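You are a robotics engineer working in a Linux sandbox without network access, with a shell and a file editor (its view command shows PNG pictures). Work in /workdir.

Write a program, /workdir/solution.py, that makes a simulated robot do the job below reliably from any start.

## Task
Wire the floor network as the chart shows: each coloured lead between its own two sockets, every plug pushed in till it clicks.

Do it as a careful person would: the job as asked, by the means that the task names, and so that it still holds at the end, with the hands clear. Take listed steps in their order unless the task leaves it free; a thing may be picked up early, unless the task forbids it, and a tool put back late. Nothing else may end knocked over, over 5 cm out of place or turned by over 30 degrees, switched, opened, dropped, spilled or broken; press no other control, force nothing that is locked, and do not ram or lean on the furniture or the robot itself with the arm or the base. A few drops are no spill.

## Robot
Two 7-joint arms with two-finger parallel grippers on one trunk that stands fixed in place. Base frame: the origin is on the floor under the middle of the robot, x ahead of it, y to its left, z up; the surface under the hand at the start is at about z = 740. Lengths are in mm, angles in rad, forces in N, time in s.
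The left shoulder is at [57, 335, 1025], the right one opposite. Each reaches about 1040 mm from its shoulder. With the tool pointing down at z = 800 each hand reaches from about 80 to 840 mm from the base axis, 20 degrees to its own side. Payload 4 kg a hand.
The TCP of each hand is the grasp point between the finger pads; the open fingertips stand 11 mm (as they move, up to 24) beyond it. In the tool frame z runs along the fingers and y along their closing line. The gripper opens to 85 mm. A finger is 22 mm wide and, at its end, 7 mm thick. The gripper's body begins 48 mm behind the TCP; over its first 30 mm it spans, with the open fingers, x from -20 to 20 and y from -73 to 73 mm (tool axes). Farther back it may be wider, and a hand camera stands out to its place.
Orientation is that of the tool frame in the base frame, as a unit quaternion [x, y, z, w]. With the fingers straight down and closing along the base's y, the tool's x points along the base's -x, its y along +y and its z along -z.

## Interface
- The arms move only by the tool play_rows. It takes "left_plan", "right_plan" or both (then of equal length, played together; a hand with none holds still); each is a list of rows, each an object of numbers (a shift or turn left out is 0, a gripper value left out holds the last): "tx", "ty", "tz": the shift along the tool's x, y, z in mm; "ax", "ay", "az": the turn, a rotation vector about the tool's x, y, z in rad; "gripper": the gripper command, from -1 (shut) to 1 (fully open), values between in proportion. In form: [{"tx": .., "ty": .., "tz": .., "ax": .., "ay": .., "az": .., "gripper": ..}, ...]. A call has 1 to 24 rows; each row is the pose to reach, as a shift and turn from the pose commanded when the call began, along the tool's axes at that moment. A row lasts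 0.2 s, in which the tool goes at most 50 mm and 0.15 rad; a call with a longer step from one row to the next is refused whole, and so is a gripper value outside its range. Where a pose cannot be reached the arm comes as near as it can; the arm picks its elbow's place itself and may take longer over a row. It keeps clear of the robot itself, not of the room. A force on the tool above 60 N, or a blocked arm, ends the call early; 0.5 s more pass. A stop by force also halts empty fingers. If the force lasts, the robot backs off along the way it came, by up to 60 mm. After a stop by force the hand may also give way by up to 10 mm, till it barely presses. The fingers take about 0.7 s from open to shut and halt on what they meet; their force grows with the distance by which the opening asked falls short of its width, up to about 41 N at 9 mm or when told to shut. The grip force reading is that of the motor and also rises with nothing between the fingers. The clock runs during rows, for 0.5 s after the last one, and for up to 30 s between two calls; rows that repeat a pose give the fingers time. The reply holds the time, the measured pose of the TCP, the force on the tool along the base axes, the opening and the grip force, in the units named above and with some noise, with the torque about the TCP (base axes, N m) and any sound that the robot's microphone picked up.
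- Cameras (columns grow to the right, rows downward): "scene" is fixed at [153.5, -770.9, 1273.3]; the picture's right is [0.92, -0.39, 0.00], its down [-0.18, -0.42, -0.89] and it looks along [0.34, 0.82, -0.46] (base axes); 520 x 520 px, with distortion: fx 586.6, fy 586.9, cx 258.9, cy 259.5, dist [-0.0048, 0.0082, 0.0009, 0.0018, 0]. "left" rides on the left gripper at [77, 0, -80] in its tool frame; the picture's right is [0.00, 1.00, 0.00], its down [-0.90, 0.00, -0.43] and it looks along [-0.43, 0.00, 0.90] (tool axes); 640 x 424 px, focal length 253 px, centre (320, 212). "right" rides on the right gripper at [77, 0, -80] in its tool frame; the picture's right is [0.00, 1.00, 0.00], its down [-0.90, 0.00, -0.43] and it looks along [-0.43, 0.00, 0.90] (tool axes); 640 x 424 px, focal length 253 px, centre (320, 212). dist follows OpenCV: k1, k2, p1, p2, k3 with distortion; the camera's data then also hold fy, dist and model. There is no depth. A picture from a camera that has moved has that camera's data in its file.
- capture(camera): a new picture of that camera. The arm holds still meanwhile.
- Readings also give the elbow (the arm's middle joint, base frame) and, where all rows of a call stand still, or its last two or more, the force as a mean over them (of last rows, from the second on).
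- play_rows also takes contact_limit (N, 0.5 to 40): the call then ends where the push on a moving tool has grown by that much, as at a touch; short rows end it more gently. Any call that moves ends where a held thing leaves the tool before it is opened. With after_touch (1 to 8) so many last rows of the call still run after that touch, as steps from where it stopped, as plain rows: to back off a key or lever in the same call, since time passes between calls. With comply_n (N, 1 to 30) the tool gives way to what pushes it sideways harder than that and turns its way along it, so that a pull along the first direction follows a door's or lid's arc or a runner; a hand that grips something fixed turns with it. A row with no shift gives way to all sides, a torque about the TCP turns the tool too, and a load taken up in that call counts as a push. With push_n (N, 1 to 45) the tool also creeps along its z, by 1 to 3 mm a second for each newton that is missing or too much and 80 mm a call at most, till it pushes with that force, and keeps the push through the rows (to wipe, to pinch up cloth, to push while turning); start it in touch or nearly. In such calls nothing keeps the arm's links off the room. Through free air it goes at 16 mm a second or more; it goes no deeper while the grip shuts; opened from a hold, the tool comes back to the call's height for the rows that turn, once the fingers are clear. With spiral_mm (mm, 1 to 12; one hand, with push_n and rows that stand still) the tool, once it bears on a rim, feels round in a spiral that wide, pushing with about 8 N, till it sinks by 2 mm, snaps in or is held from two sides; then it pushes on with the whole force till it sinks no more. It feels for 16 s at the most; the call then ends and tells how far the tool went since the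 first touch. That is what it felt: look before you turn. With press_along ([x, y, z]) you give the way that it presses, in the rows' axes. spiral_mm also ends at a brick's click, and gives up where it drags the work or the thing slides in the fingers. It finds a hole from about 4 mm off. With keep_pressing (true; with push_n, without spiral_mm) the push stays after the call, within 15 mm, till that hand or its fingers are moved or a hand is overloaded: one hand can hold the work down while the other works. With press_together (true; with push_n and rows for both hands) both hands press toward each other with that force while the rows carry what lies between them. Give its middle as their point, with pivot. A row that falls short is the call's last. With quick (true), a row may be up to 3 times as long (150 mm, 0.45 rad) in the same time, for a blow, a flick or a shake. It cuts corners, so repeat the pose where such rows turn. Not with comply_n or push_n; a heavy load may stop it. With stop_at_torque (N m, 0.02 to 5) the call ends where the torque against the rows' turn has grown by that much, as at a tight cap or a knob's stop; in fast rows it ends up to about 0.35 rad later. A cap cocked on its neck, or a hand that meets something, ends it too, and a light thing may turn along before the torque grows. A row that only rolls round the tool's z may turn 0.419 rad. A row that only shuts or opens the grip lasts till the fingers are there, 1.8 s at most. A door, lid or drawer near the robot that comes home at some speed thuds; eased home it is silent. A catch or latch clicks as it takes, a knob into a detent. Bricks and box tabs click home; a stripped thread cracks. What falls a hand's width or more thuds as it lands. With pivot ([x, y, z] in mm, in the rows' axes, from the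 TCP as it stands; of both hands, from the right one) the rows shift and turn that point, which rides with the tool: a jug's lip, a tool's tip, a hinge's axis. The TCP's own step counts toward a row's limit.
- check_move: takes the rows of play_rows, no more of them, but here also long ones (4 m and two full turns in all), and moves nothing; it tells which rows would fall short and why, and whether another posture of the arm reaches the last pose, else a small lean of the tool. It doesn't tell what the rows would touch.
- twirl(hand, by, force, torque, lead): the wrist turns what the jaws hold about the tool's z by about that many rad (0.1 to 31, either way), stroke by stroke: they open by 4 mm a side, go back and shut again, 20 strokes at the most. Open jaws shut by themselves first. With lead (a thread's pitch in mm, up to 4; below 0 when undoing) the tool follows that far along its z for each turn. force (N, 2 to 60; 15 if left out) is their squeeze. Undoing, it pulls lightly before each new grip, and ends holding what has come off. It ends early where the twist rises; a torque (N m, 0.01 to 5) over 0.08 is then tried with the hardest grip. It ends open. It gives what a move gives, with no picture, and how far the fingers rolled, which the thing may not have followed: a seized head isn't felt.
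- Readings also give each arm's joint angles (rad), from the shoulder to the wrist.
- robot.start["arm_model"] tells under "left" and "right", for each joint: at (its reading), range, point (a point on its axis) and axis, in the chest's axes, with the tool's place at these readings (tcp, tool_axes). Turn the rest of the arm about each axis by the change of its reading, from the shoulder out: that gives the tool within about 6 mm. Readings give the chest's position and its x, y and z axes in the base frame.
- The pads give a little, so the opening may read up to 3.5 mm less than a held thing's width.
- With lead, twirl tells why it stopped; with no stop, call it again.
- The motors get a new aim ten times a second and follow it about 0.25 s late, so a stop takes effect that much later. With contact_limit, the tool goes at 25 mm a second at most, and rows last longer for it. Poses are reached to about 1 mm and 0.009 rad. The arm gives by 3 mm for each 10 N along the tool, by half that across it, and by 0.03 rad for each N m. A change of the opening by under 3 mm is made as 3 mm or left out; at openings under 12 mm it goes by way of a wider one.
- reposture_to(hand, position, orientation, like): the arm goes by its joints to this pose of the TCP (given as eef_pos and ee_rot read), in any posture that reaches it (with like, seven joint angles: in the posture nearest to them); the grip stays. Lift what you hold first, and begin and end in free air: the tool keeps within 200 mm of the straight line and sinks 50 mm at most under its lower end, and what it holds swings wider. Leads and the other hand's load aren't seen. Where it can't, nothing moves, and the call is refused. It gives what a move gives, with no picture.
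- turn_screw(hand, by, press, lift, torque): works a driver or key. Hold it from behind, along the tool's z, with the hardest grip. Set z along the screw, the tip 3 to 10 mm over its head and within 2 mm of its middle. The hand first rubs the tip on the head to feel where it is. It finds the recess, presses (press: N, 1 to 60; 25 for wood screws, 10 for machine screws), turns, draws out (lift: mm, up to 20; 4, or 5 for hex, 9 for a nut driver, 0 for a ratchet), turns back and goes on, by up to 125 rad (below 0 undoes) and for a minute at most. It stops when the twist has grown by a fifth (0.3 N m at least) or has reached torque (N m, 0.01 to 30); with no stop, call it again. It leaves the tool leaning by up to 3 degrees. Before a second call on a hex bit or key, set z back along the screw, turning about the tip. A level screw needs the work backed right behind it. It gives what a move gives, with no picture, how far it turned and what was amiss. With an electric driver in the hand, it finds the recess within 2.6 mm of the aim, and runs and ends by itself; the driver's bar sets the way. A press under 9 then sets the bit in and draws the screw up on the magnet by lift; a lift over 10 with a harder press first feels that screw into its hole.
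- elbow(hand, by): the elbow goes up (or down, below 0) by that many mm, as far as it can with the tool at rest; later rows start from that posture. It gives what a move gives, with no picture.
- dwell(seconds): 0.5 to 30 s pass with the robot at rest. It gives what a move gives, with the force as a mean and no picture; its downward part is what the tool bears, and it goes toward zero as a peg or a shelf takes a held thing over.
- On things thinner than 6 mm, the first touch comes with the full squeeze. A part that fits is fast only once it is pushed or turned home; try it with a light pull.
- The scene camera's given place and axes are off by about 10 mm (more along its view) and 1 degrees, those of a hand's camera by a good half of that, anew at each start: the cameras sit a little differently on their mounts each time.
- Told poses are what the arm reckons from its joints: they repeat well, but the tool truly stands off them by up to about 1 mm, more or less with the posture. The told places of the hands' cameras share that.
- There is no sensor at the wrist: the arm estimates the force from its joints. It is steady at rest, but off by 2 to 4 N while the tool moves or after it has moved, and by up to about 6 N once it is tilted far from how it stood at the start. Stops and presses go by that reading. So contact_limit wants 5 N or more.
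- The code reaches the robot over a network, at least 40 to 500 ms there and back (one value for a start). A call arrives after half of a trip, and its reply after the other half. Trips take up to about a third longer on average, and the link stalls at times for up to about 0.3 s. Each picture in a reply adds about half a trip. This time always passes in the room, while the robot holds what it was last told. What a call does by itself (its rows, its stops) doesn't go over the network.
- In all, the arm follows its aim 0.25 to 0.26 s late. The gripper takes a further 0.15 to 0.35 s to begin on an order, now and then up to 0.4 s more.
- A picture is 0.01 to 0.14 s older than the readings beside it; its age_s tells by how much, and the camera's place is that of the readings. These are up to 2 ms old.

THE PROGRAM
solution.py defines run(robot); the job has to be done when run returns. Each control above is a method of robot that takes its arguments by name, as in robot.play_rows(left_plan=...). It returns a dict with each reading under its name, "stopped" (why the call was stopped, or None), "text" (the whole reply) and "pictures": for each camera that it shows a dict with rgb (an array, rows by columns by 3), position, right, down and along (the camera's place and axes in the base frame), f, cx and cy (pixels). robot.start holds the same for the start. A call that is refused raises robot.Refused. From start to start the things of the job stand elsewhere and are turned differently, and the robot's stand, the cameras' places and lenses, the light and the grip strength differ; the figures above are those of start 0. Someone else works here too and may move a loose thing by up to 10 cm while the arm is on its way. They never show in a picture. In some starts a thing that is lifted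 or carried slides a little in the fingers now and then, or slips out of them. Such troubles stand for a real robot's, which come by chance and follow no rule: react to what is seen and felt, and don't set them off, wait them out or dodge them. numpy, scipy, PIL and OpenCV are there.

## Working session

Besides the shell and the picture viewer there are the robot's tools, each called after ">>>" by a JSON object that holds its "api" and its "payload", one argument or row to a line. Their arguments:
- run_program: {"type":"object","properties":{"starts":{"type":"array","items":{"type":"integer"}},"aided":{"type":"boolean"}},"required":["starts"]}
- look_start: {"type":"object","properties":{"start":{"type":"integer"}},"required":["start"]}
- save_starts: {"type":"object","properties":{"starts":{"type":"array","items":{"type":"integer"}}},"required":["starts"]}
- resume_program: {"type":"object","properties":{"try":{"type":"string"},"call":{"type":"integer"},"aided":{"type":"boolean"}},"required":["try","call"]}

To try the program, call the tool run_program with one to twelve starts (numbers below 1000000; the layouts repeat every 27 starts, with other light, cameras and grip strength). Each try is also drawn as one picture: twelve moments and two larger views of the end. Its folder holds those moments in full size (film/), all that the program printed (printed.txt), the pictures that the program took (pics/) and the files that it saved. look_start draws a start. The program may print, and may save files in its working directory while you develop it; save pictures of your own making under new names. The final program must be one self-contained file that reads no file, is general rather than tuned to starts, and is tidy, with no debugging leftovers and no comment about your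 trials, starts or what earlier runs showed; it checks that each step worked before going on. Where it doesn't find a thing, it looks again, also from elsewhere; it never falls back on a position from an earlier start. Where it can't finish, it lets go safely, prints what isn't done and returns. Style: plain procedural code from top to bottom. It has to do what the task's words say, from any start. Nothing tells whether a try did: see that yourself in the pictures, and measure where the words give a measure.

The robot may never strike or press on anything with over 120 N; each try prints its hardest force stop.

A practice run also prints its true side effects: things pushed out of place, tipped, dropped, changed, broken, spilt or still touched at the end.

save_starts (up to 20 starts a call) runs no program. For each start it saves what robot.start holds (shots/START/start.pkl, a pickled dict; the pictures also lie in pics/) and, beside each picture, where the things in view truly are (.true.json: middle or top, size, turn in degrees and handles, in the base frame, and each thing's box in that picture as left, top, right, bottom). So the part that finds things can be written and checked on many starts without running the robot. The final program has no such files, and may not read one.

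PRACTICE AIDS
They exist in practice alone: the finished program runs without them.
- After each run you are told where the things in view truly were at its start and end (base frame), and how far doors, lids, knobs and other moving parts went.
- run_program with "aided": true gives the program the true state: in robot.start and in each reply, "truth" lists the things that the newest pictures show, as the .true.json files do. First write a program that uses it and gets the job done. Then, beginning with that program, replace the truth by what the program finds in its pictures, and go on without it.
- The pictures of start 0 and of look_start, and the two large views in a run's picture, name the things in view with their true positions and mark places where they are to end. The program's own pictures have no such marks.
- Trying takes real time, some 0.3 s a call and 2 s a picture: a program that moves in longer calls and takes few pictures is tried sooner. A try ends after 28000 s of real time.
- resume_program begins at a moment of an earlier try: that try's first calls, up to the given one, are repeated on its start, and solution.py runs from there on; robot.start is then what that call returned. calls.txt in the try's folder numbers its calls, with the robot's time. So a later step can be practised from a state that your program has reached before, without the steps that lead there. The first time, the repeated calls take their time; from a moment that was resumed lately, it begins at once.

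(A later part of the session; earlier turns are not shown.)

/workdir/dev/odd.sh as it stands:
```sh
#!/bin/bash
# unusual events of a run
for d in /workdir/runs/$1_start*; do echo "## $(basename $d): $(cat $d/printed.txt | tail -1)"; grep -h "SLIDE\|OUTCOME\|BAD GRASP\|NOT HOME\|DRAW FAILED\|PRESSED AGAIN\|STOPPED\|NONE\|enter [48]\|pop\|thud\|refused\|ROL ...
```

>>> {"api": "run_program", "payload": {
  "starts": [110,112,118,120,121,122,124,125,126,127,129,133]
}}

```text
start 110: the program ran to its end; ended at 905 s after 455 calls; force stops 0; side effects: none; picture: runs/024_start110/film.png
truly, at the start (base frame, mm): red lead middle [500.0, 353.0, 744.0]; red plug middle [446.0, 613.0, 747.0], turned 6.0 degrees; red plug middle [607.0, 111.0, 747.0], turned -148.0 degrees; green lead middle [504.0, 164.0, 743.0]; green plug middle [436.0, 423.0, 747.0], turned 13.0 degrees; green plug middle [559.0, -97.0, 747.0], turned -176.0 degrees; yellow lead middle [514.0, 109.0, 744.0]; yellow plug middle [527.0, 375.0, 747.0], turned 1.0 degrees; yellow plug middle [518.0, -157.0, 747.0], turned -169.0 degrees; blue lead middle [592.0, 139.0, 743.0]; blue plug middle [556.0, 405.0, 747.0], turned 8.0 degrees; blue plug middle [628.0, -126.0, 747.0], turned -172.0 degrees; white lead middle [643.0, 194.0, 743.0]; white plug middle [621.0, 460.0, 747.0], turned 5.0 degrees; white plug middle [664.0, -73.0, 747.0], turned -175.0 degrees; wiring chart middle [904.0, 416.0, 862.0], turned -78.0 degrees
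truly, at the end (base frame, mm): red lead middle [547.0, 305.0, 759.0]; red plug middle [645.0, 464.0, 782.0], turned -80.0 degrees; red plug middle [692.0, 191.0, 782.0], turned -80.0 degrees; green lead middle [535.0, 312.0, 760.0]; green plug middle [650.0, 432.0, 782.0], turned -80.0 degrees; green plug middle [681.0, 254.0, 782.0], turned -80.0 degrees; yellow lead middle [582.0, 27.0, 760.0]; yellow plug middle [709.0, 96.0, 782.0], turned -80.0 degrees; yellow plug middle [728.0, -11.0, 782.0], turned -80.0 degrees; blue lead middle [555.0, 227.0, 757.0]; blue plug middle [661.0, 369.0, 782.0], turned -80.0 degrees; blue plug middle [698.0, 159.0, 782.0], turned -80.0 degrees; white lead middle [568.0, 224.0, 761.0]; white plug middle [666.0, 337.0, 782.0], turned -80.0 degrees; white plug middle [687.0, 222.0, 782.0], turned -80.0 degrees
All plugs have clicked home.

start 112: the program ran to its end; ended at 1315 s after 850 calls; force stops 0; side effects: none; picture: runs/024_start112/film.png
truly, at the start (base frame, mm): red lead middle [461.0, 251.0, 743.0]; red plug middle [481.0, 518.0, 747.0], turned -4.0 degrees; red plug middle [444.0, -16.0, 747.0], turned 179.0 degrees; green lead middle [556.0, -139.0, 743.0]; green plug middle [485.0, 118.0, 747.0], turned 9.0 degrees; green plug middle [651.0, -389.0, 747.0], turned -159.0 degrees; yellow lead middle [586.0, -59.0, 743.0]; yellow plug middle [556.0, 206.0, 747.0], turned 3.0 degrees; yellow plug middle [600.0, -323.0, 747.0], turned 170.0 degrees; blue lead middle [581.0, 138.0, 744.0]; blue plug middle [573.0, 405.0, 747.0], turned 0.0 degrees; blue plug middle [578.0, -129.0, 747.0], turned 174.0 degrees; white lead middle [678.0, -66.0, 743.0]; white plug middle [616.0, 194.0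, 747.0], turned 13.0 degrees; white plug middle [740.0, -326.0, 747.0], turned -166.0 degrees; wiring chart middle [853.0, 234.0, 862.0], turned -82.0 degrees
truly, at the end (base frame, mm): red lead middle [589.0, 90.0, 777.0]; red plug middle [631.0, 299.0, 782.0], turned -81.0 degrees; red plug middle [670.0, 25.0, 782.0], turned -79.0 degrees; green lead middle [520.0, 144.0, 759.0]; green plug middle [636.0, 268.0, 782.0], turned -80.0 degrees; green plug middle [661.0, 90.0, 782.0], turned -83.0 degrees; yellow lead middle [559.0, -118.0, 759.0]; yellow plug middle [686.0, -69.0, 782.0], turned -82.0 degrees; yellow plug middle [702.0, -177.0, 782.0], turned -81.0 degrees; blue lead middle [529.0, 94.0, 758.0]; blue plug middle [645.0, 205.0, 782.0], turned -81.0 degrees; blue plug middle [676.0, -5.0, 782.0], turned -84.0 degrees; white lead middle [534.0, 75.0, 757.0]; white plug middle [650.0, 173.0, 782.0], turned -82.0 degrees; white plug middle [667.0, 57.0, 782.0], turned -80.0 degrees
All plugs have clicked home.

start 118: the program ran to its end; ended at 681 s after 458 calls; force stops 0; side effects: none; picture: runs/024_start118/film.png
truly, at the start (base frame, mm): red lead middle [313.0, 272.0, 743.0]; red plug middle [271.0, 536.0, 747.0], turned 9.0 degrees; red plug middle [355.0, 8.0, 747.0], turned -171.0 degrees; green lead middle [465.0, 162.0, 744.0]; green plug middle [353.0, 405.0, 747.0], turned 24.0 degrees; green plug middle [587.0, -76.0, 747.0], turned -151.0 degrees; yellow lead middle [458.0, -67.0, 743.0]; yellow plug middle [423.0, 198.0, 747.0], turned 9.0 degrees; yellow plug middle [510.0, -328.0, 747.0], turned -162.0 degrees; blue lead middle [491.0, 213.0, 744.0]; blue plug middle [481.0, 480.0, 747.0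], turned 1.0 degrees; blue plug middle [491.0, -54.0, 747.0], turned 177.0 degrees; white lead middle [541.0, 28.0, 743.0]; white plug middle [525.0, 294.0, 747.0], turned 5.0 degrees; white plug middle [536.0, -239.0, 747.0], turned -180.0 degrees; separator leaflet middle [834.0, -98.0, 873.0], turned 99.0 degrees
truly, at the end (base frame, mm): red lead middle [436.0, 240.0, 763.0]; red plug middle [540.0, 391.0, 782.0], turned -81.0 degrees; red plug middle [581.0, 118.0, 782.0], turned -82.0 degrees; green lead middle [433.0, 231.0, 760.0]; green plug middle [545.0, 359.0, 782.0], turned -81.0 degrees; green plug middle [572.0, 181.0, 782.0], turned -81.0 degrees; yellow lead middle [467.0, -44.0, 760.0]; yellow plug middle [596.0, 22.0, 782.0], turned -82.0 degrees; yellow plug middle [612.0, -85.0, 782.0], turned -81.0 degrees; blue lead middle [441.0, 169.0, 761.0]; blue plug middle [554.0, 296.0, 782.0], turned -81.0 degrees; blue plug middle [586.0, 86.0, 782.0], turned -81.0 degrees; white lead middle [450.0, 146.0, 758.0]; white plug middle [559.0, 265.0, 782.0], turned -81.0 degrees; white plug middle [576.0, 149.0, 782.0], turned -81.0 degrees; wiring chart middle [764.0, 363.0, 862.0], turned -78.0 degrees
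All plugs have clicked home.

start 120: the program ran to its end; ended at 826 s after 454 calls; force stops 0; side effects: none; picture: runs/024_start120/film.png
truly, at the start (base frame, mm): red lead middle [415.0, -113.0, 743.0]; red plug middle [450.0, 153.0, 747.0], turned -8.0 degrees; red plug middle [380.0, -378.0, 747.0], turned 172.0 degrees; green lead middle [429.0, -222.0, 743.0]; green plug middle [455.0, 42.0, 747.0], turned 3.0 degrees; green plug middle [370.0, -482.0, 747.0], turned 167.0 degrees; yellow lead middle [534.0, -360.0, 744.0]; yellow plug middle [525.0, -94.0, 747.0], turned -1.0 degrees; yellow plug middle [532.0, -626.0, 747.0], turned 178.0 degrees; blue lead middle [494.0, -149.0, 743.0]; blue plug middle [511.0, 118.0, 747.0], turned 1.0 degrees; blue plug middle [438.0, -409.0, 747.0], turned 159.0 degrees; white lead middle [546.0, -279.0, 743.0]; white plug middle [643.0, -30.0, 747.0], turned -21.0 degrees; white plug middle [448.0, -529.0, 747.0], turned 158.0 degrees; separator leaflet middle [799.0, -522.0, 873.0], turned 78.0 degrees
truly, at the end (base frame, mm): red lead middle [543.0, -74.0, 760.0]; red plug middle [694.0, 39.0, 782.0], turned -102.0 degrees; red plug middle [638.0, -232.0, 782.0], turned -102.0 degrees; green lead middle [537.0, -55.0, 760.0]; green plug middle [688.0, 8.0, 782.0], turned -102.0 degrees; green plug middle [651.0, -169.0, 782.0], turned -102.0 degrees; yellow lead middle [474.0, -344.0, 760.0]; yellow plug middle [618.0, -326.0, 782.0], turned -102.0 degrees; yellow plug middle [596.0, -433.0, 782.0], turned -102.0 degrees; blue lead middle [523.0, -136.0, 758.0]; blue plug middle [674.0, -55.0, 782.0], turned -102.0 degrees; blue plug middle [631.0, -263.0, 782.0], turned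 -102.0 degrees; white lead middle [527.0, -153.0, 758.0]; white plug middle [668.0, -86.0, 782.0], turned -101.0 degrees; white plug middle [644.0, -201.0, 782.0], turned -101.0 degrees; separator leaflet middle [799.0, -522.0, 873.0], turned 78.0 degrees
All plugs have clicked home.

start 121: the program ran to its end; ended at 1024 s after 517 calls; force stops 0; side effects: none; picture: runs/024_start121/film.png
truly, at the start (base frame, mm): red lead middle [458.0, 86.0, 743.0]; red plug middle [503.0, 350.0, 747.0], turned -7.0 degrees; red plug middle [382.0, -169.0, 747.0], turned 157.0 degrees; green lead middle [496.0, -30.0, 744.0]; green plug middle [563.0, 227.0, 747.0], turned -22.0 degrees; green plug middle [407.0, -276.0, 747.0], turned 143.0 degrees; yellow lead middle [429.0, -141.0, 743.0]; yellow plug middle [549.0, 96.0, 747.0], turned -20.0 degrees; yellow plug middle [306.0, -379.0, 747.0], turned 153.0 degrees; blue lead middle [638.0, 135.0, 744.0]; blue plug middle [750.0, 377.0, 747.0], turned -22.0 degrees; blue plug middle [487.0, -81.0, 752.0], turned 132.0 degrees; white lead middle [554.0, -83.0, 743.0]; white plug middle [616.0, 177.0, 747.0], turned -14.0 degrees; white plug middle [490.0, -343.0, 747.0], turned 166.0 degrees
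truly, at the end (base frame, mm): red lead middle [551.0, 96.0, 762.0]; red plug middle [705.0, 196.0, 782.0], turned -104.0 degrees; green lead middle [544.0, 95.0, 758.0]; green plug middle [697.0, 165.0, 782.0], turned -104.0 degrees; green plug middle [654.0, -10.0, 782.0], turned -104.0 degrees; yellow lead middle [472.0, -178.0, 760.0]; yellow plug middle [616.0, -165.0, 782.0], turned -104.0 degrees; yellow plug middle [589.0, -271.0, 782.0], turned -104.0 degrees; blue lead middle [529.0, 20.0, 757.0]; blue plug middle [682.0, 103.0, 782.0], turned -104.0 degrees; white lead middle [526.0, 22.0, 757.0]; white plug middle [674.0, 72.0, 782.0], turned -104.0 degrees
All plugs have clicked home.

start 122: the program ran to its end; ended at 702 s after 430 calls; force stops 0; side effects: none; picture: runs/024_start122/film.png
truly, at the start (base frame, mm): red lead middle [371.0, 18.0, 743.0]; red plug middle [394.0, 285.0, 747.0], turned -6.0 degrees; red plug middle [365.0, -249.0, 747.0], turned -176.0 degrees; green lead middle [364.0, -194.0, 743.0]; green plug middle [403.0, 71.0, 747.0], turned -8.0 degrees; green plug middle [326.0, -459.0, 747.0], turned 172.0 degrees; yellow lead middle [498.0, -360.0, 743.0]; yellow plug middle [555.0, -99.0, 747.0], turned -12.0 degrees; yellow plug middle [440.0, -621.0, 747.0], turned 168.0 degrees; blue lead middle [436.0, -114.0, 743.0]; blue plug middle [420.0, 153.0, 747.0], turned 3.0 degrees; blue plug middle [452.0, -381.0, 747.0], turned -177.0 degrees; white lead middle [546.0, -263.0, 743.0]; white plug middle [578.0, 3.0, 747.0], turned -7.0 degrees; white plug middle [515.0, -529.0, 747.0], turned 173.0 degrees
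truly, at the end (base frame, mm): red lead middle [487.0, 7.0, 763.0]; red plug middle [630.0, 124.0, 782.0], turned -98.0 degrees; red plug middle [592.0, -149.0, 782.0], turned -98.0 degrees; green lead middle [480.0, 22.0, 760.0]; green plug middle [626.0, 93.0, 782.0], turned -98.0 degrees; green plug middle [601.0, -86.0, 782.0], turned -98.0 degrees; yellow lead middle [436.0, -272.0, 760.0]; yellow plug middle [578.0, -244.0, 782.0], turned -98.0 degrees; yellow plug middle [563.0, -353.0, 782.0], turned -98.0 degrees; blue lead middle [470.0, -62.0, 761.0]; blue plug middle [617.0, 30.0, 782.0], turned -98.0 degrees; blue plug middle [587.0, -181.0, 782.0], turned -98.0 degrees; white lead middle [469.0, -72.0, 758.0]; white plug middle [612.0, -2.0, 782.0], turned -97.0 degrees; white plug middle [596.0, -118.0, 782.0], turned -97.0 degrees; separator leaflet middle [772.0, -429.0, 873.0], turned 82.0 degrees
All plugs have clicked home.

start 124: the program ran to its end; ended at 622 s after 433 calls; force stops 0; side effects: none; picture: runs/024_start124/film.png
truly, at the start (base frame, mm): red lead middle [380.0, -47.0, 743.0]; red plug middle [409.0, 219.0, 747.0], turned -6.0 degrees; red plug middle [348.0, -313.0, 747.0], turned 173.0 degrees; green lead middle [341.0, -204.0, 743.0]; green plug middle [378.0, 61.0, 747.0], turned -8.0 degrees; green plug middle [304.0, -469.0, 747.0], turned 172.0 degrees; yellow lead middle [413.0, -265.0, 744.0]; yellow plug middle [439.0, 0.0, 747.0], turned -1.0 degrees; yellow plug middle [387.0, -532.0, 747.0], turned 173.0 degrees; blue lead middle [433.0, -63.0, 744.0]; blue plug middle [462.0, 203.0, 747.0], turned -5.0 degrees; blue plug middle [379.0, -323.0, 747.0], turned 158.0 degrees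; white lead middle [489.0, -103.0, 743.0]; white plug middle [540.0, 159.0, 747.0], turned -11.0 degrees; white plug middle [438.0, -366.0, 747.0], turned 169.0 degrees; wiring chart middle [786.0, 18.0, 862.0], turned -100.0 degrees
truly, at the end (base frame, mm): red lead middle [437.0, 1.0, 763.0]; red plug middle [578.0, 117.0, 782.0], turned -97.0 degrees; green lead middle [430.0, -3.0, 760.0]; green plug middle [574.0, 86.0, 782.0], turned -97.0 degrees; yellow lead middle [390.0, -281.0, 760.0]; yellow plug middle [531.0, -252.0, 782.0], turned -97.0 degrees; yellow plug middle [518.0, -361.0, 782.0], turned -97.0 degrees; blue lead middle [422.0, -70.0, 758.0]; blue plug middle [566.0, 23.0, 782.0], turned -99.0 degrees; blue plug middle [539.0, -189.0, 781.0], turned -97.0 degrees; white lead middle [421.0, -85.0, 761.0]; white plug middle [562.0, -10.0, 782.0], turned -97.0 degrees; separator leaflet middle [728.0, -434.0, 873.0], turned 83.0 degrees
All plugs have clicked home.

start 125: the program ran to its end; ended at 711 s after 442 calls; force stops 0; side effects: none; picture: runs/024_start125/film.png
truly, at the start (base frame, mm): red lead middle [408.0, 240.0, 743.0]; red plug middle [371.0, 505.0, 747.0], turned 8.0 degrees; red plug middle [445.0, -25.0, 747.0], turned -172.0 degrees; green lead middle [455.0, 64.0, 743.0]; green plug middle [418.0, 329.0, 747.0], turned 8.0 degrees; green plug middle [493.0, -201.0, 747.0], turned -172.0 degrees; yellow lead middle [614.0, -64.0, 743.0]; yellow plug middle [510.0, 182.0, 747.0], turned 23.0 degrees; yellow plug middle [719.0, -311.0, 747.0], turned -157.0 degrees; blue lead middle [565.0, 243.0, 743.0]; blue plug middle [455.0, 487.0, 747.0], turned 24.0 degrees; blue plug middle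 [676.0, 0.0, 747.0], turned -156.0 degrees; white lead middle [584.0, 109.0, 743.0]; white plug middle [470.0, 351.0, 747.0], turned 25.0 degrees; white plug middle [699.0, -133.0, 747.0], turned -155.0 degrees
truly, at the end (base frame, mm): red lead middle [517.0, 239.0, 763.0]; red plug middle [605.0, 403.0, 782.0], turned -76.0 degrees; red plug middle [672.0, 135.0, 782.0], turned -76.0 degrees; green lead middle [505.0, 248.0, 759.0]; green plug middle [612.0, 372.0, 782.0], turned -76.0 degrees; green plug middle [657.0, 197.0, 782.0], turned -75.0 degrees; yellow lead middle [575.0, -37.0, 759.0]; yellow plug middle [696.0, 42.0, 782.0], turned -76.0 degrees; yellow plug middle [723.0, -64.0, 782.0], turned -76.0 degrees; blue lead middle [531.0, 165.0, 759.0]; blue plug middle [628.0, 310.0, 782.0], turned -76.0 degrees; blue plug middle [680.0, 104.0, 782.0], turned -75.0 degrees; white lead middle [524.0, 169.0, 760.0]; white plug middle [636.0, 279.0, 782.0], turned -76.0 degrees; white plug middle [664.0, 166.0, 782.0], turned -75.0 degrees
All plugs have clicked home.

start 126: the program ran to its end; ended at 707 s after 444 calls; force stops 0; side effects: none; picture: runs/024_start126/film.png
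truly, at the start (base frame, mm): red lead middle [334.0, 219.0, 743.0]; red plug middle [300.0, 484.0, 747.0], turned 7.0 degrees; red plug middle [368.0, -46.0, 747.0], turned -173.0 degrees; green lead middle [488.0, 48.0, 744.0]; green plug middle [363.0, 284.0, 747.0], turned 33.0 degrees; green plug middle [601.0, -195.0, 747.0], turned -154.0 degrees; yellow lead middle [442.0, 106.0, 743.0]; yellow plug middle [352.0, 356.0, 747.0], turned 20.0 degrees; yellow plug middle [525.0, -146.0, 747.0], turned -165.0 degrees; blue lead middle [452.0, 90.0, 744.0]; blue plug middle [413.0, 347.0, 747.0], turned 25.0 degrees; blue plug middle [459.0, -174.0, 747.0], turned -169.0 degrees; white lead middle [540.0, 175.0, 743.0]; white plug middle [469.0, 433.0, 747.0], turned 15.0 degrees; white plug middle [611.0, -83.0, 747.0], turned -165.0 degrees; wiring chart middle [763.0, 433.0, 862.0], turned -71.0 degrees
truly, at the end (base frame, mm): red lead middle [442.0, 282.0, 763.0]; red plug middle [538.0, 438.0, 782.0], turned -79.0 degrees; red plug middle [592.0, 167.0, 782.0], turned -79.0 degrees; green lead middle [438.0, 273.0, 760.0]; green plug middle [544.0, 407.0, 782.0], turned -79.0 degrees; green plug middle [579.0, 229.0, 782.0], turned -78.0 degrees; yellow lead middle [485.0, 1.0, 759.0]; yellow plug middle [610.0, 72.0, 782.0], turned -79.0 degrees; yellow plug middle [632.0, -34.0, 782.0], turned -79.0 degrees; blue lead middle [447.0, 214.0, 761.0]; blue plug middle [557.0, 344.0, 782.0], turned -79.0 degrees; blue plug middle [598.0, 135.0, 782.0], turned -79.0 degrees; white lead middle [454.0, 197.0, 759.0]; white plug middle [563.0, 313.0, 782.0], turned -79.0 degrees; white plug middle [586.0, 198.0, 782.0], turned -78.0 degrees; wiring chart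 middle [763.0, 433.0, 862.0], turned -71.0 degrees
All plugs have clicked home.

start 127: the program ran to its end; ended at 631 s after 414 calls; force stops 0; side effects: none; picture: runs/024_start127/film.png
truly, at the start (base frame, mm): red lead middle [439.0, 309.0, 743.0]; red plug middle [415.0, 576.0, 747.0], turned 5.0 degrees; red plug middle [463.0, 43.0, 747.0], turned -175.0 degrees; green lead middle [509.0, 179.0, 743.0]; green plug middle [446.0, 439.0, 747.0], turned 14.0 degrees; green plug middle [572.0, -80.0, 747.0], turned -166.0 degrees; yellow lead middle [722.0, 3.0, 743.0]; yellow plug middle [670.0, 262.0, 747.0], turned 15.0 degrees; yellow plug middle [722.0, -261.0, 747.0], turned 172.0 degrees; blue lead middle [557.0, 212.0, 743.0]; blue plug middle [494.0, 472.0, 747.0], turned 14.0 degrees; blue plug middle [619.0, -48.0, 747.0], turned -166.0 degrees; white lead middle [662.0, 171.0, 743.0]; white plug middle [642.0, 436.0, 747.0], turned 4.0 degrees; white plug middle [692.0, -94.0, 747.0], turned -176.0 degrees
truly, at the end (base frame, mm): red lead middle [550.0, 337.0, 763.0]; red plug middle [650.0, 492.0, 782.0], turned -80.0 degrees; red plug middle [697.0, 219.0, 782.0], turned -81.0 degrees; green lead middle [540.0, 343.0, 759.0]; green plug middle [656.0, 460.0, 782.0], turned -81.0 degrees; green plug middle [686.0, 282.0, 782.0], turned -80.0 degrees; yellow lead middle [587.0, 57.0, 760.0]; yellow plug middle [713.0, 124.0, 782.0], turned -80.0 degrees; yellow plug middle [732.0, 17.0, 782.0], turned -80.0 degrees; blue lead middle [555.0, 263.0, 762.0]; blue plug middle [667.0, 397.0, 782.0], turned -80.0 degrees; blue plug middle [703.0, 187.0, 782.0], turned -80.0 degrees; white lead middle [549.0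, 275.0, 758.0]; white plug middle [672.0, 366.0, 782.0], turned -80.0 degrees; white plug middle [692.0, 250.0, 782.0], turned -81.0 degrees
All plugs have clicked home.

start 129: the program ran to its end; ended at 698 s after 432 calls; force stops 0; side effects: none; picture: runs/024_start129/film.png
truly, at the start (base frame, mm): red lead middle [474.0, 313.0, 743.0]; red plug middle [508.0, 579.0, 747.0], turned -7.0 degrees; red plug middle [419.0, 52.0, 747.0], turned 159.0 degrees; green lead middle [438.0, 44.0, 743.0]; green plug middle [431.0, 311.0, 747.0], turned 2.0 degrees; green plug middle [446.0, -224.0, 747.0], turned -178.0 degrees; yellow lead middle [547.0, -67.0, 743.0]; yellow plug middle [514.0, 198.0, 747.0], turned 7.0 degrees; yellow plug middle [581.0, -332.0, 747.0], turned -173.0 degrees; blue lead middle [626.0, 297.0, 743.0]; blue plug middle [608.0, 563.0, 747.0], turned 4.0 degrees; blue plug middle [645.0, 30.0, 747.0], turned -176.0 degrees; white lead middle [604.0, 20.0, 743.0]; white plug middle [595.0, 287.0, 747.0], turned 2.0 degrees; white plug middle [613.0, -247.0, 747.0], turned -178.0 degrees
truly, at the end (base frame, mm): red lead middle [525.0, 249.0, 761.0]; red plug middle [634.0, 396.0, 782.0], turned -83.0 degrees; red plug middle [664.0, 121.0, 782.0], turned -84.0 degrees; green lead middle [514.0, 257.0, 759.0]; green plug middle [637.0, 364.0, 782.0], turned -84.0 degrees; green plug middle [657.0, 184.0, 782.0], turned -83.0 degrees; yellow lead middle [544.0, -37.0, 759.0]; yellow plug middle [675.0, 25.0, 782.0], turned -84.0 degrees; yellow plug middle [687.0, -83.0, 782.0], turned -83.0 degrees; blue lead middle [528.0, 179.0, 758.0]; blue plug middle [644.0, 300.0, 782.0], turned -84.0 degrees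; blue plug middle [668.0, 89.0, 782.0], turned -83.0 degrees; white lead middle [525.0, 170.0, 759.0]; white plug middle [648.0, 268.0, 782.0], turned -83.0 degrees; white plug middle [661.0, 152.0, 782.0], turned -83.0 degrees
All plugs have clicked home.

start 133: the program ran to its end; ended at 836 s after 570 calls; force stops 0; side effects: none; picture: runs/024_start133/film.png
truly, at the start (base frame, mm): red lead middle [332.0, 147.0, 743.0]; red plug middle [317.0, 414.0, 747.0], turned 3.0 degrees; red plug middle [348.0, -120.0, 747.0], turned -176.0 degrees; green lead middle [398.0, -99.0, 743.0]; green plug middle [370.0, 165.0, 747.0], turned -4.0 degrees; green plug middle [458.0, -359.0, 747.0], turned -166.0 degrees; yellow lead middle [489.0, -64.0, 748.0]; yellow plug middle [395.0, 183.0, 747.0], turned -49.0 degrees; yellow plug middle [623.0, -295.0, 747.0], turned -91.0 degrees; blue lead middle [516.0, -10.0, 743.0]; blue plug middle [501.0, 257.0, 747.0], turned 2.0 degrees; blue plug middle [525.0, -277.0, 747.0], turned -177.0 degrees; white lead middle [498.0, -57.0, 744.0]; white plug middle [461.0, 199.0, 747.0], turned -11.0 degrees; white plug middle [567.0, -311.0, 747.0], turned -173.0 degrees; wiring chart middle [728.0, 298.0, 862.0], turned -77.0 degrees
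truly, at the end (base frame, mm): red lead middle [417.0, 153.0, 762.0]; red plug middle [510.0, 311.0, 782.0], turned -78.0 degrees; red plug middle [569.0, 41.0, 782.0], turned -78.0 degrees; green lead middle [420.0, 134.0, 760.0]; green plug middle [517.0, 280.0, 782.0], turned -78.0 degrees; green plug middle [555.0, 103.0, 782.0], turned -77.0 degrees; yellow lead middle [466.0, -128.0, 760.0]; yellow plug middle [590.0, -53.0, 782.0], turned -78.0 degrees; yellow plug middle [613.0, -159.0, 782.0], turned -78.0 degrees; blue lead middle [424.0, 85.0, 758.0]; blue plug middle [530.0, 217.0, 782.0], turned -78.0 degrees; blue plug middle [576.0, 10.0, 782.0], turned -77.0 degrees; white lead middle [425.0, 74.0, 760.0]; white plug middle [537.0, 186.0, 782.0], turned -77.0 degrees; white plug middle [562.0, 72.0, 782.0], turned -77.0 degrees; wiring chart middle [728.0, 298.0, 862.0], turned -77.0 degrees
All plugs have clicked home.
```

```bash
cd /workdir && dev/odd.sh 024 50; OMP_NUM_THREADS=1 python dev/t_chart.py runs/024*; grep -c "\] chart" runs/024*/log.txt | cut -d: -f2 | tr '\n' ' '
```

```text
## 024_start110: All plugs have clicked home.
[86] SLIDE ([-205.0, 40.0, 28.0], [-209.0, 79.0, 2|[221] enter 4 [-0.2, -7.0, 1.4] F [1.0, -1.0, -1.0|[245] SLIDE ([-200.0, 225.0, 28.0], [-164.0, 243.0|[458] enter 4 [-1.3, -5.9, 1.6] F [1.0, -0.0, -1.0|[598] enter 4 [-0.1, -5.0, 2.2] F [1.0, 0.0, -0.0]|[670] enter 4 [-0.4, -6.1, 1.9] F [1.0, 0.0, -2.0]|
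## 024_start112: All plugs have clicked home.
[48] SLIDE ([-101.0, 38.0, 28.0], [-207.0, 113.0, |[124] enter 4 [0.2, -3.3, 2.0] F [-1.0, 1.0, -1.0]|[313] BAD GRASP 16.0|[330] SLIDE ([188.0, 125.0, 28.0], [181.0, 85.0, 2|[393] enter 4 [0.8, -8.6, -3.8] F [-1.0, -3.0, 1.0|[431] SLIDE ([271.0, 22.0, 28.0], [253.0, 85.0, 28|[513] SLIDE ([38.0, 268.0, 28.0], [69.0, 142.0, 28|[621] enter 4 [0.2, -7.8, -4.1] F [1.0, -0.0, -1.0|[664] ROLL -1 [[453.04, 185.0, 50.0, -1.56, 0.0], |[715] ROLL 1 [[457.73, 110.0, 50.0, -1.27, 0.0], [|[765] ROLL -1 [[495.65, 210.0, 50.0, -1.57, 0.0], |[816] ROLL 1 [[489.37, 135.0, 50.0, -1.31, 0.0], [|[866] ROLL -1 [[516.58, 235.0, 50.0, -1.6, 0.0], [|[918] ROLL 1 [[519.19, 160.0, 50.0, -1.53, 0.0], [|[970] ROLL -1 [[515.25, 235.0, 50.0, -1.66, 0.0], |[1024] ROLL 1 [[509.74, 110.0, 50.0, -1.34, 0.0], |[1077] ROLL -1 [[522.33, 110.0, 50.0, -1.39, 0.0],|[1126] ROLL 1 [[537.62, 160.0, 50.0, -1.42, 0.0], |[1155] SLIDE ([-20.0, 199.0, 28.0], [-79.0, 227.0,|[1226] enter 4 [-1.2, -7.4, 0.4] F [0.0, 0.0, -1.0|
## 024_start118: All plugs have clicked home.
[45] SLIDE ([-111.0, 43.0, 28.0], [-115.0, 108.0, |[251] SLIDE ([182.0, 57.0, 28.0], [147.0, 76.0, 28|[308] enter 4 [2.6, -8.2, 0.1] F [-2.0, -1.0, 1.0]|[375] enter 4 [1.1, -9.8, -0.1] F [-8.0, -5.0, 1.0|[602] SLIDE ([531.0, 78.0, 28.0], [508.0, 111.0, 2|
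## 024_start120: All plugs have clicked home.
[69] SLIDE ([-128.0, 55.0, 28.0], [-153.0, 86.0, 2|[201] enter 4 [-0.6, -9.0, 1.8] F [-2.0, 0.0, 0.0]|[224] SLIDE ([-160.0, 236.0, 28.0], [-132.0, 208.0|[294] enter 4 [0.0, -7.3, 1.4] F [-1.0, 1.0, 0.0] |[380] SLIDE ([171.0, 204.0, 28.0], [152.0, 170.0, |
## 024_start121: All plugs have clicked home.
[565] enter 4 [-0.7, -1.9, -1.9] F [-6.0, 4.0, 1.0|[587] enter 8 [3.1, -2.0, -9.3] F [-6.0, -3.0, -2.|[589] NOT HOME True|[593] ROLL 0 [[329.35, 110.0, 50.0, -1.62, 0.0], [|[655] ROLL -1 [[324.1, 160.0, 50.0, -1.73, 0.0], [|[714] ROLL 1 [[327.39, 135.0, 50.0, -1.68, 0.0], [|
## 024_start122: All plugs have clicked home.
[51] SLIDE ([-76.0, 45.0, 28.0], [-94.0, 81.0, 28.|[341] SLIDE ([294.0, 52.0, 28.0], [264.0, 79.0, 28|
## 024_start124: All plugs have clicked home.
[55] SLIDE ([-242.0, 58.0, 28.0], [-263.0, 92.0, 2|[251] SLIDE ([175.0, 209.0, 28.0], [155.0, 244.0, |[447] enter 4 [0.0, -5.8, 2.8] F [0.0, -1.0, -4.0]|
## 024_start125: All plugs have clicked home.
[283] enter 4 [-0.2, -5.9, 2.8] F [-0.0, 1.0, -2.0|[320] SLIDE ([260.0, 55.0, 28.0], [228.0, 79.0, 28|[445] enter 4 [0.2, -5.8, 2.7] F [-2.0, 1.0, -1.0]|[482] SLIDE ([196.0, 34.0, 28.0], [194.0, 74.0, 28|[542] enter 4 [0.0, -5.8, 3.5] F [-0.0, 0.0, -0.0]|
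## 024_start126: All plugs have clicked home.
[312] SLIDE ([262.0, 43.0, 28.0], [237.0, 75.0, 28|[356] STOPPED stopped in row 6 (right hand): the h|[356] NOT HOME False|
## 024_start127: All plugs have clicked home.
[74] SLIDE ([-151.0, 35.0, 28.0], [-188.0, 88.0, 2|
## 024_start129: All plugs have clicked home.
[58] SLIDE ([-100.0, 58.0, 28.0], [-136.0, 112.0, |[439] SLIDE ([186.0, 45.0, 28.0], [168.0, 81.0, 28|
## 024_start133: All plugs have clicked home.
[92] SLIDE ([-153.0, 39.0, 28.0], [-160.0, 79.0, 2|[162] SLIDE ([-92.0, 192.0, 28.0], [-53.0, 203.0, |[500] ROLL 1 [[444.79, 235.0, 50.0, -1.61, 0.0], [|[555] ROLL -1 [[479.94, 160.0, 50.0, -1.52, 0.0], |[603] ROLL 1 [[487.62, 135.0, 50.0, -1.29, 0.0], [|[651] ROLL -1 [[521.46, 235.0, 50.0, -1.62, 0.0], |
0 {'ROOM 202': [0.8, 0.1, 'ROOM 203'], 'HUB 3': [0.86, 0.13, 'HUB 2'], 'ROOM 203': [0.84, 0.11, 'ROOM 206'], 'HUB 1': [0.84, 0.14, 'HUB 3'], 'ROOM 205': [0.83, 0.03, 'ROOM 206'], 'HUB 4': [0.92, 0.25, 'HUB 1'], 'MODEM LAN': [0.89, 0.42, 'ROOM 205'], 'HUB UP': [0.93, 0.47, 'HUB 2'], 'ROOM 206': [0.83, 0.05, 'ROOM 205'], 'HUB 2': [0.86, 0.13, 'HUB 3']}
1 {'ROOM 202': [0.78, 0.1, 'ROOM 201'], 'HUB 3': [0.83, 0.11, 'HUB 2'], 'ROOM 203': [0.79, 0.04, 'ROOM 201'], 'HUB 1': [0.78, 0.11, 'HUB 3'], 'ROOM 205': [0.77, 0.04, 'ROOM 206'], 'HUB 4': [0.86, 0.23, 'HUB 1'], 'MODEM LAN': [0.84, 0.36, 'ROOM 204'], 'HUB UP': [0.86, 0.4, 'HUB 4'], 'ROOM 206': [0.78, 0.05, 'ROOM 205'], 'HUB 2': [0.85, 0.14, 'HUB 3']}
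2 2 2 2 2 2 2 2 2 2 2 2 
```

```bash
cd /workdir && wc -l src/*.py && cat src/a_head.py src/b_vision.py
```

```text
   72 src/a_head.py
  161 src/b_vision.py
  304 src/c_plugs.py
   92 src/c_zchart.py
  154 src/d_motion.py
  189 src/e_plan.py
   87 src/f_push.py
  363 src/g_work.py
   42 src/z_dev.py
 1464 total
"""Wire the floor network: plug each coloured lead into the two sockets that the chart names.

Lengths are in mm, angles in rad, forces in N, all in the robot's base frame unless said otherwise.
"""
import itertools
import re

import cv2
import numpy as np
from scipy.ndimage import map_coordinates
from scipy.optimize import least_squares
from scipy.spatial.transform import Rotation as Rot

UP = np.array([0.0, 0.0, 1.0])
SIDE = {'left': 1, 'right': -1}

# The sockets lie in one row; this is each one's place along it, growing to the right.
SOCKETS = {**{f'ROOM {201 + i}': -278.0 + 32 * i for i in range(6)},
           **{f'HUB {name}': -32.0 + 32 * i for i, name in enumerate(['1', '2', '3', '4', '5', 'UP'])},
           'MODEM LAN': 238.0, 'MODEM LINE': 270.0}
SOCKET_HEIGHT = 42.0

# Blocks by their lowest and highest corners: along the row, before it, above the table.
TABLE = ((-575, -95, -1), (600, 294, 0))
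BOXES = ((-312, -80, 17), (302, 1, 68))
PLANK = ((-332, -90, -99), (340, 3, 18))
BEHIND = ((-700, -500, -99), (700, -95, 280))

# A plug is placed by the middle of its coloured boot.
AXIS_HEIGHT = 6.5
NOSE_TIP = 27.0

FINGER_TIP = 23.5
GRASP_OPENING = 23.0
CARRY_HEIGHT = 82.0
STAND_OFF = 16.0
ROLL = 0.92
TRIES = 4
ROUNDS = 3


def heading(yaw):
    return np.array([np.cos(yaw), np.sin(yaw), 0.0])


def wrap(angle):
    return (angle + np.pi) % (2 * np.pi) - np.pi


def tool_rot(yaw, pitch=0.0, roll=0.0):
    """Fingers down and leaning forward by pitch, the camera behind them, the whole rolled about the heading."""
    return Rot.from_euler('ZXY', [yaw, roll, -pitch]).as_matrix() * [-1, 1, -1]


def socket_place(board, along):
    """The board is (x, y, z, yaw): the origin of the socket row and the heading into the sockets."""
    return board[:3] + np.multiply.outer(along, heading(board[3] - np.pi / 2))


def board_place(board, along, before, height):
    return socket_place(board, along) - before * heading(board[3]) + (height - SOCKET_HEIGHT) * UP


def table_height(board):
    return board[2] - SOCKET_HEIGHT


def on_board(board, points):
    """Points as (along the row, in front of the sockets, above the table)."""
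    axes = np.c_[heading(board[3] - np.pi / 2), -heading(board[3]), UP]
    return (points - board[:3]) @ axes + SOCKET_HEIGHT * UP


# ---------------------------------------------------------------- cameras

def make_view(picture, mount):
    """A picture with its camera's pose, corrected by the mount's shift and turn."""
    u, _, vt = np.linalg.svd(np.c_[picture['right'], picture['down'], picture['along']])
    axes = u @ vt
    return dict(rgb=picture['rgb'], f=picture['f'], c=np.array([picture['cx'], picture['cy']]) - 0.5,
                p=np.asarray(picture['position'], float) + axes @ mount[:3],
                R=axes @ Rot.from_rotvec(mount[3:]).as_matrix())


def project(view, points):
    q = (points - view['p']) @ view['R']
    return q[..., :2] / np.maximum(q[..., 2:], 1.0) * view['f'] + view['c']


def on_plane(view, pixels, z):
    rays = np.concatenate([(pixels - view['c']) / view['f'], np.ones(pixels.shape[:-1] + (1,))], -1) @ view['R'].T
    return view['p'] + rays * ((z - view['p'][2]) / rays[..., 2:])


def free_pixels(view):
    """255 where the camera's own black gripper is not in the way."""
    if 'free' not in view:
        light = cv2.GaussianBlur(view['rgb'].max(-1), (0, 0), 1.0)
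        dark = cv2.morphologyEx((light < 0.45 * np.median(light)).astype(np.uint8), cv2.MORPH_OPEN, np.ones((3, 3)))
        labels = cv2.connectedComponents(dark)[1]
        own = np.isin(labels, np.setdiff1d(labels[-3:], [0]))
        own[:235] = False
        view['free'] = np.where(cv2.dilate(own.astype(np.uint8), np.ones((13, 13))) > 0, 0, 255).astype(np.uint8)
    return view['free']


def resample(view, origin, row_step, column_step, shape, image=None):
    """A flat map whose [i, j] shows the point origin + i row_step + j column_step, and where that was seen."""
    lens = np.array([[view['f'], 0, view['c'][0]], [0, view['f'], view['c'][1]], [0, 0, 1]])
    warp = lens @ view['R'].T @ np.c_[column_step, row_step, np.asarray(origin) - view['p']]
    flags = cv2.INTER_LINEAR | cv2.WARP_INVERSE_MAP
    flat = cv2.warpPerspective(view['rgb'] if image is None else image, warp, shape[::-1], flags=flags)
    seen = cv2.warpPerspective(free_pixels(view), warp, shape[::-1], flags=flags) == 255
    ahead = np.add.outer(warp[2, 1] * np.arange(shape[0]), warp[2, 0] * np.arange(shape[1])) + warp[2, 2] > 0
    return flat, seen & ahead


def best_match(score, least):
    """How far the peak of a square score map lies from its middle, or None if it is weak or on the rim."""
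    i, j = np.unravel_index(score.argmax(), score.shape)
    reach = len(score) // 2
    if score[i, j] < least or max(abs(i - reach), abs(j - reach)) == reach:
        return None
    before, after = score[[i - 1, i], [j, j - 1]], score[[i + 1, i], [j, j + 1]]
    return [i - reach, j - reach] + 0.5 * (before - after) / (before + after - 2 * score[i, j] - 1e-9)


def table_grain(view, origin, half):
    """The fine pattern of the table top at 1 mm a pixel, and where a patch of it is free of other things."""
    flat, seen = resample(view, origin, [1, 0, 0], [0, 1, 0], (620, 700))
    logs = np.log(flat.astype(np.float32) + 8)
    grey = logs.mean(-1)
    tint = cv2.GaussianBlur(logs - grey[..., None], (0, 0), 1.5)
    plain = np.abs(tint - np.median(tint[seen], 0)).max(-1) < 0.15
    grain = cv2.GaussianBlur(grey, (0, 0), 0.8) - cv2.GaussianBlur(grey, (0, 0), 5)
    good = (seen & plain & (np.abs(grain) < 0.4)).astype(np.uint8)
    return grain, cv2.erode(good, np.ones((2 * half + 1, 2 * half + 1))) > 0


def calibrate(pictures, middle):
    """The camera's mount and the table's height with which the table's pattern agrees between the pictures.

    Also gives the misfit that remains, in mm.
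    """
    guess, half = np.r_[np.zeros(6), 740.0], 12
    for search in (24, 5, 3):
        views = [make_view(picture, guess[:6]) for picture in pictures]
        origin = np.array([middle[0] - 310, middle[1] - 350, guess[6]])
        maps = [table_grain(view, origin, half) for view in views]
        pairs, wide = [], half + search
        for i, j in itertools.combinations(range(len(views)), 2):
            found = []
            for a, b in np.argwhere((maps[i][1] & maps[j][1])[40:-40:18, 40:-40:18]) * 18 + 40:
                patch = maps[i][0][a - half:a + half + 1, b - half:b + half + 1]
                region = maps[j][0][a - wide:a + wide + 1, b - wide:b + wide + 1]
                shift = best_match(cv2.matchTemplate(region, patch, cv2.TM_CCOEFF_NORMED), 0.65)
                if shift is not None:
                    found.append([[a, b, 0], [a + shift[0], b + shift[1], 0]])
            if found:
                found = np.array(found) + origin
                pairs.append((i, j, project(views[i], found[:, 0]), project(views[j], found[:, 1])))
        if len(pairs) < len(views):
            return guess[:6], guess[6], np.inf

        def misfit(x):
            trial = [make_view(picture, x[:6]) for picture in pictures]
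            return np.concatenate([(on_plane(trial[i], a, x[6]) - on_plane(trial[j], b, x[6]))[:, :2].ravel()
                                   for i, j, a, b in pairs])

        fit = least_squares(misfit, guess, loss='cauchy', f_scale=2.0 if search > 10 else 0.5, x_scale='jac')
        guess = fit.x
    return guess[:6], guess[6], np.median(np.abs(fit.fun))


# ---------------------------------------------------------------- the socket row

def rough_board(views, top):
    """The place and heading at which a comb of dark socket mouths fits the pictures best."""
    cell, size = 2.0, 800
    origin = np.array([600 - size * cell / 2, -size * cell / 2, top + SOCKET_HEIGHT])
    total, count = np.zeros((2, size, size), np.float32)
    for view in views:
        light = np.log(cv2.GaussianBlur(view['rgb'].max(-1).astype(np.float32), (0, 0), 0.7) + 8)
        pits = np.minimum(cv2.morphologyEx(light, cv2.MORPH_BLACKHAT, np.ones((1, 25))), 0.8)
        flat, seen = resample(view, origin, [cell, 0, 0], [0, cell, 0], (size, size), pits)
        total += flat * seen
        count += seen
    dark = total / (count + 0.5)
    gap = np.abs(np.add.outer(np.arange(-294, 300, cell), list(SOCKETS.values())))
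    comb = np.tile((2.0 * (gap < 8) - (gap < 16)).sum(1), (4, 1)).astype(np.float32)
    best, board = -np.inf, None
    for degrees in np.arange(-35, 35, 0.5):
        turn = cv2.getRotationMatrix2D((size / 2, size / 2), degrees, 1)
        turned = cv2.warpAffine(dark, turn, (size, size), flags=cv2.INTER_LINEAR | cv2.WARP_INVERSE_MAP)
        _, score, _, (j, i) = cv2.minMaxLoc(cv2.matchTemplate(turned, comb, cv2.TM_CCORR))
        if score > best:
            column, row = turn @ [j + 294 / cell, i + 1.5, 1]
            best, board = score, np.r_[origin + [row * cell, column * cell, 0], np.radians(degrees)]
    return board


def socket_pixel(view, board, along, search):
    """Where the dark mouth of an empty socket shows in the view, or None."""
    cell, centre, right = 0.5, socket_place(board, along), heading(board[3] - np.pi / 2)
    ray = centre - view['p']
    if ray @ heading(board[3]) < 0.4 * np.linalg.norm(ray):
        return None
    i, j = np.mgrid[-14:15, -20:21] * cell
    mouth = cv2.GaussianBlur(((np.abs(i) < 4.8) & (np.abs(j) < 6.6)).astype(np.float32), (0, 0), 1.5)
    reach = int(search / cell)
    corner = centre + cell * ((14 + reach) * UP - (20 + reach) * right)
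    patch, seen = resample(view, corner, -cell * UP, cell * right, (29 + 2 * reach, 41 + 2 * reach))
    if not seen.all():
        return None
    shift = best_match(cv2.matchTemplate(-patch.max(-1).astype(np.float32), mouth, cv2.TM_CCOEFF_NORMED), 0.7)
    return None if shift is None else project(view, centre + cell * (shift[1] * right - shift[0] * UP))


def fine_board(views, board, sway):
    """The board fitted to the single socket mouths, and how many were seen. It may differ by about sway."""
    start = board
    for search in (6.0, 3.0):
        sights = [(view, along, socket_pixel(view, board, along, search))
                  for view in views for along in SOCKETS.values()]
        sights = [sight for sight in sights if sight[2] is not None]

        def misfit(trial):
            errors = [project(view, socket_place(trial, along)) - pixel for view, along, pixel in sights]
            return np.concatenate(errors + [0.5 * (trial - start) / sway * [1, 1, 1, 300]])

        board = least_squares(misfit, board, loss='soft_l1', f_scale=0.5, x_scale=[1, 1, 1, 0.003]).x
    return board, len(sights)
```

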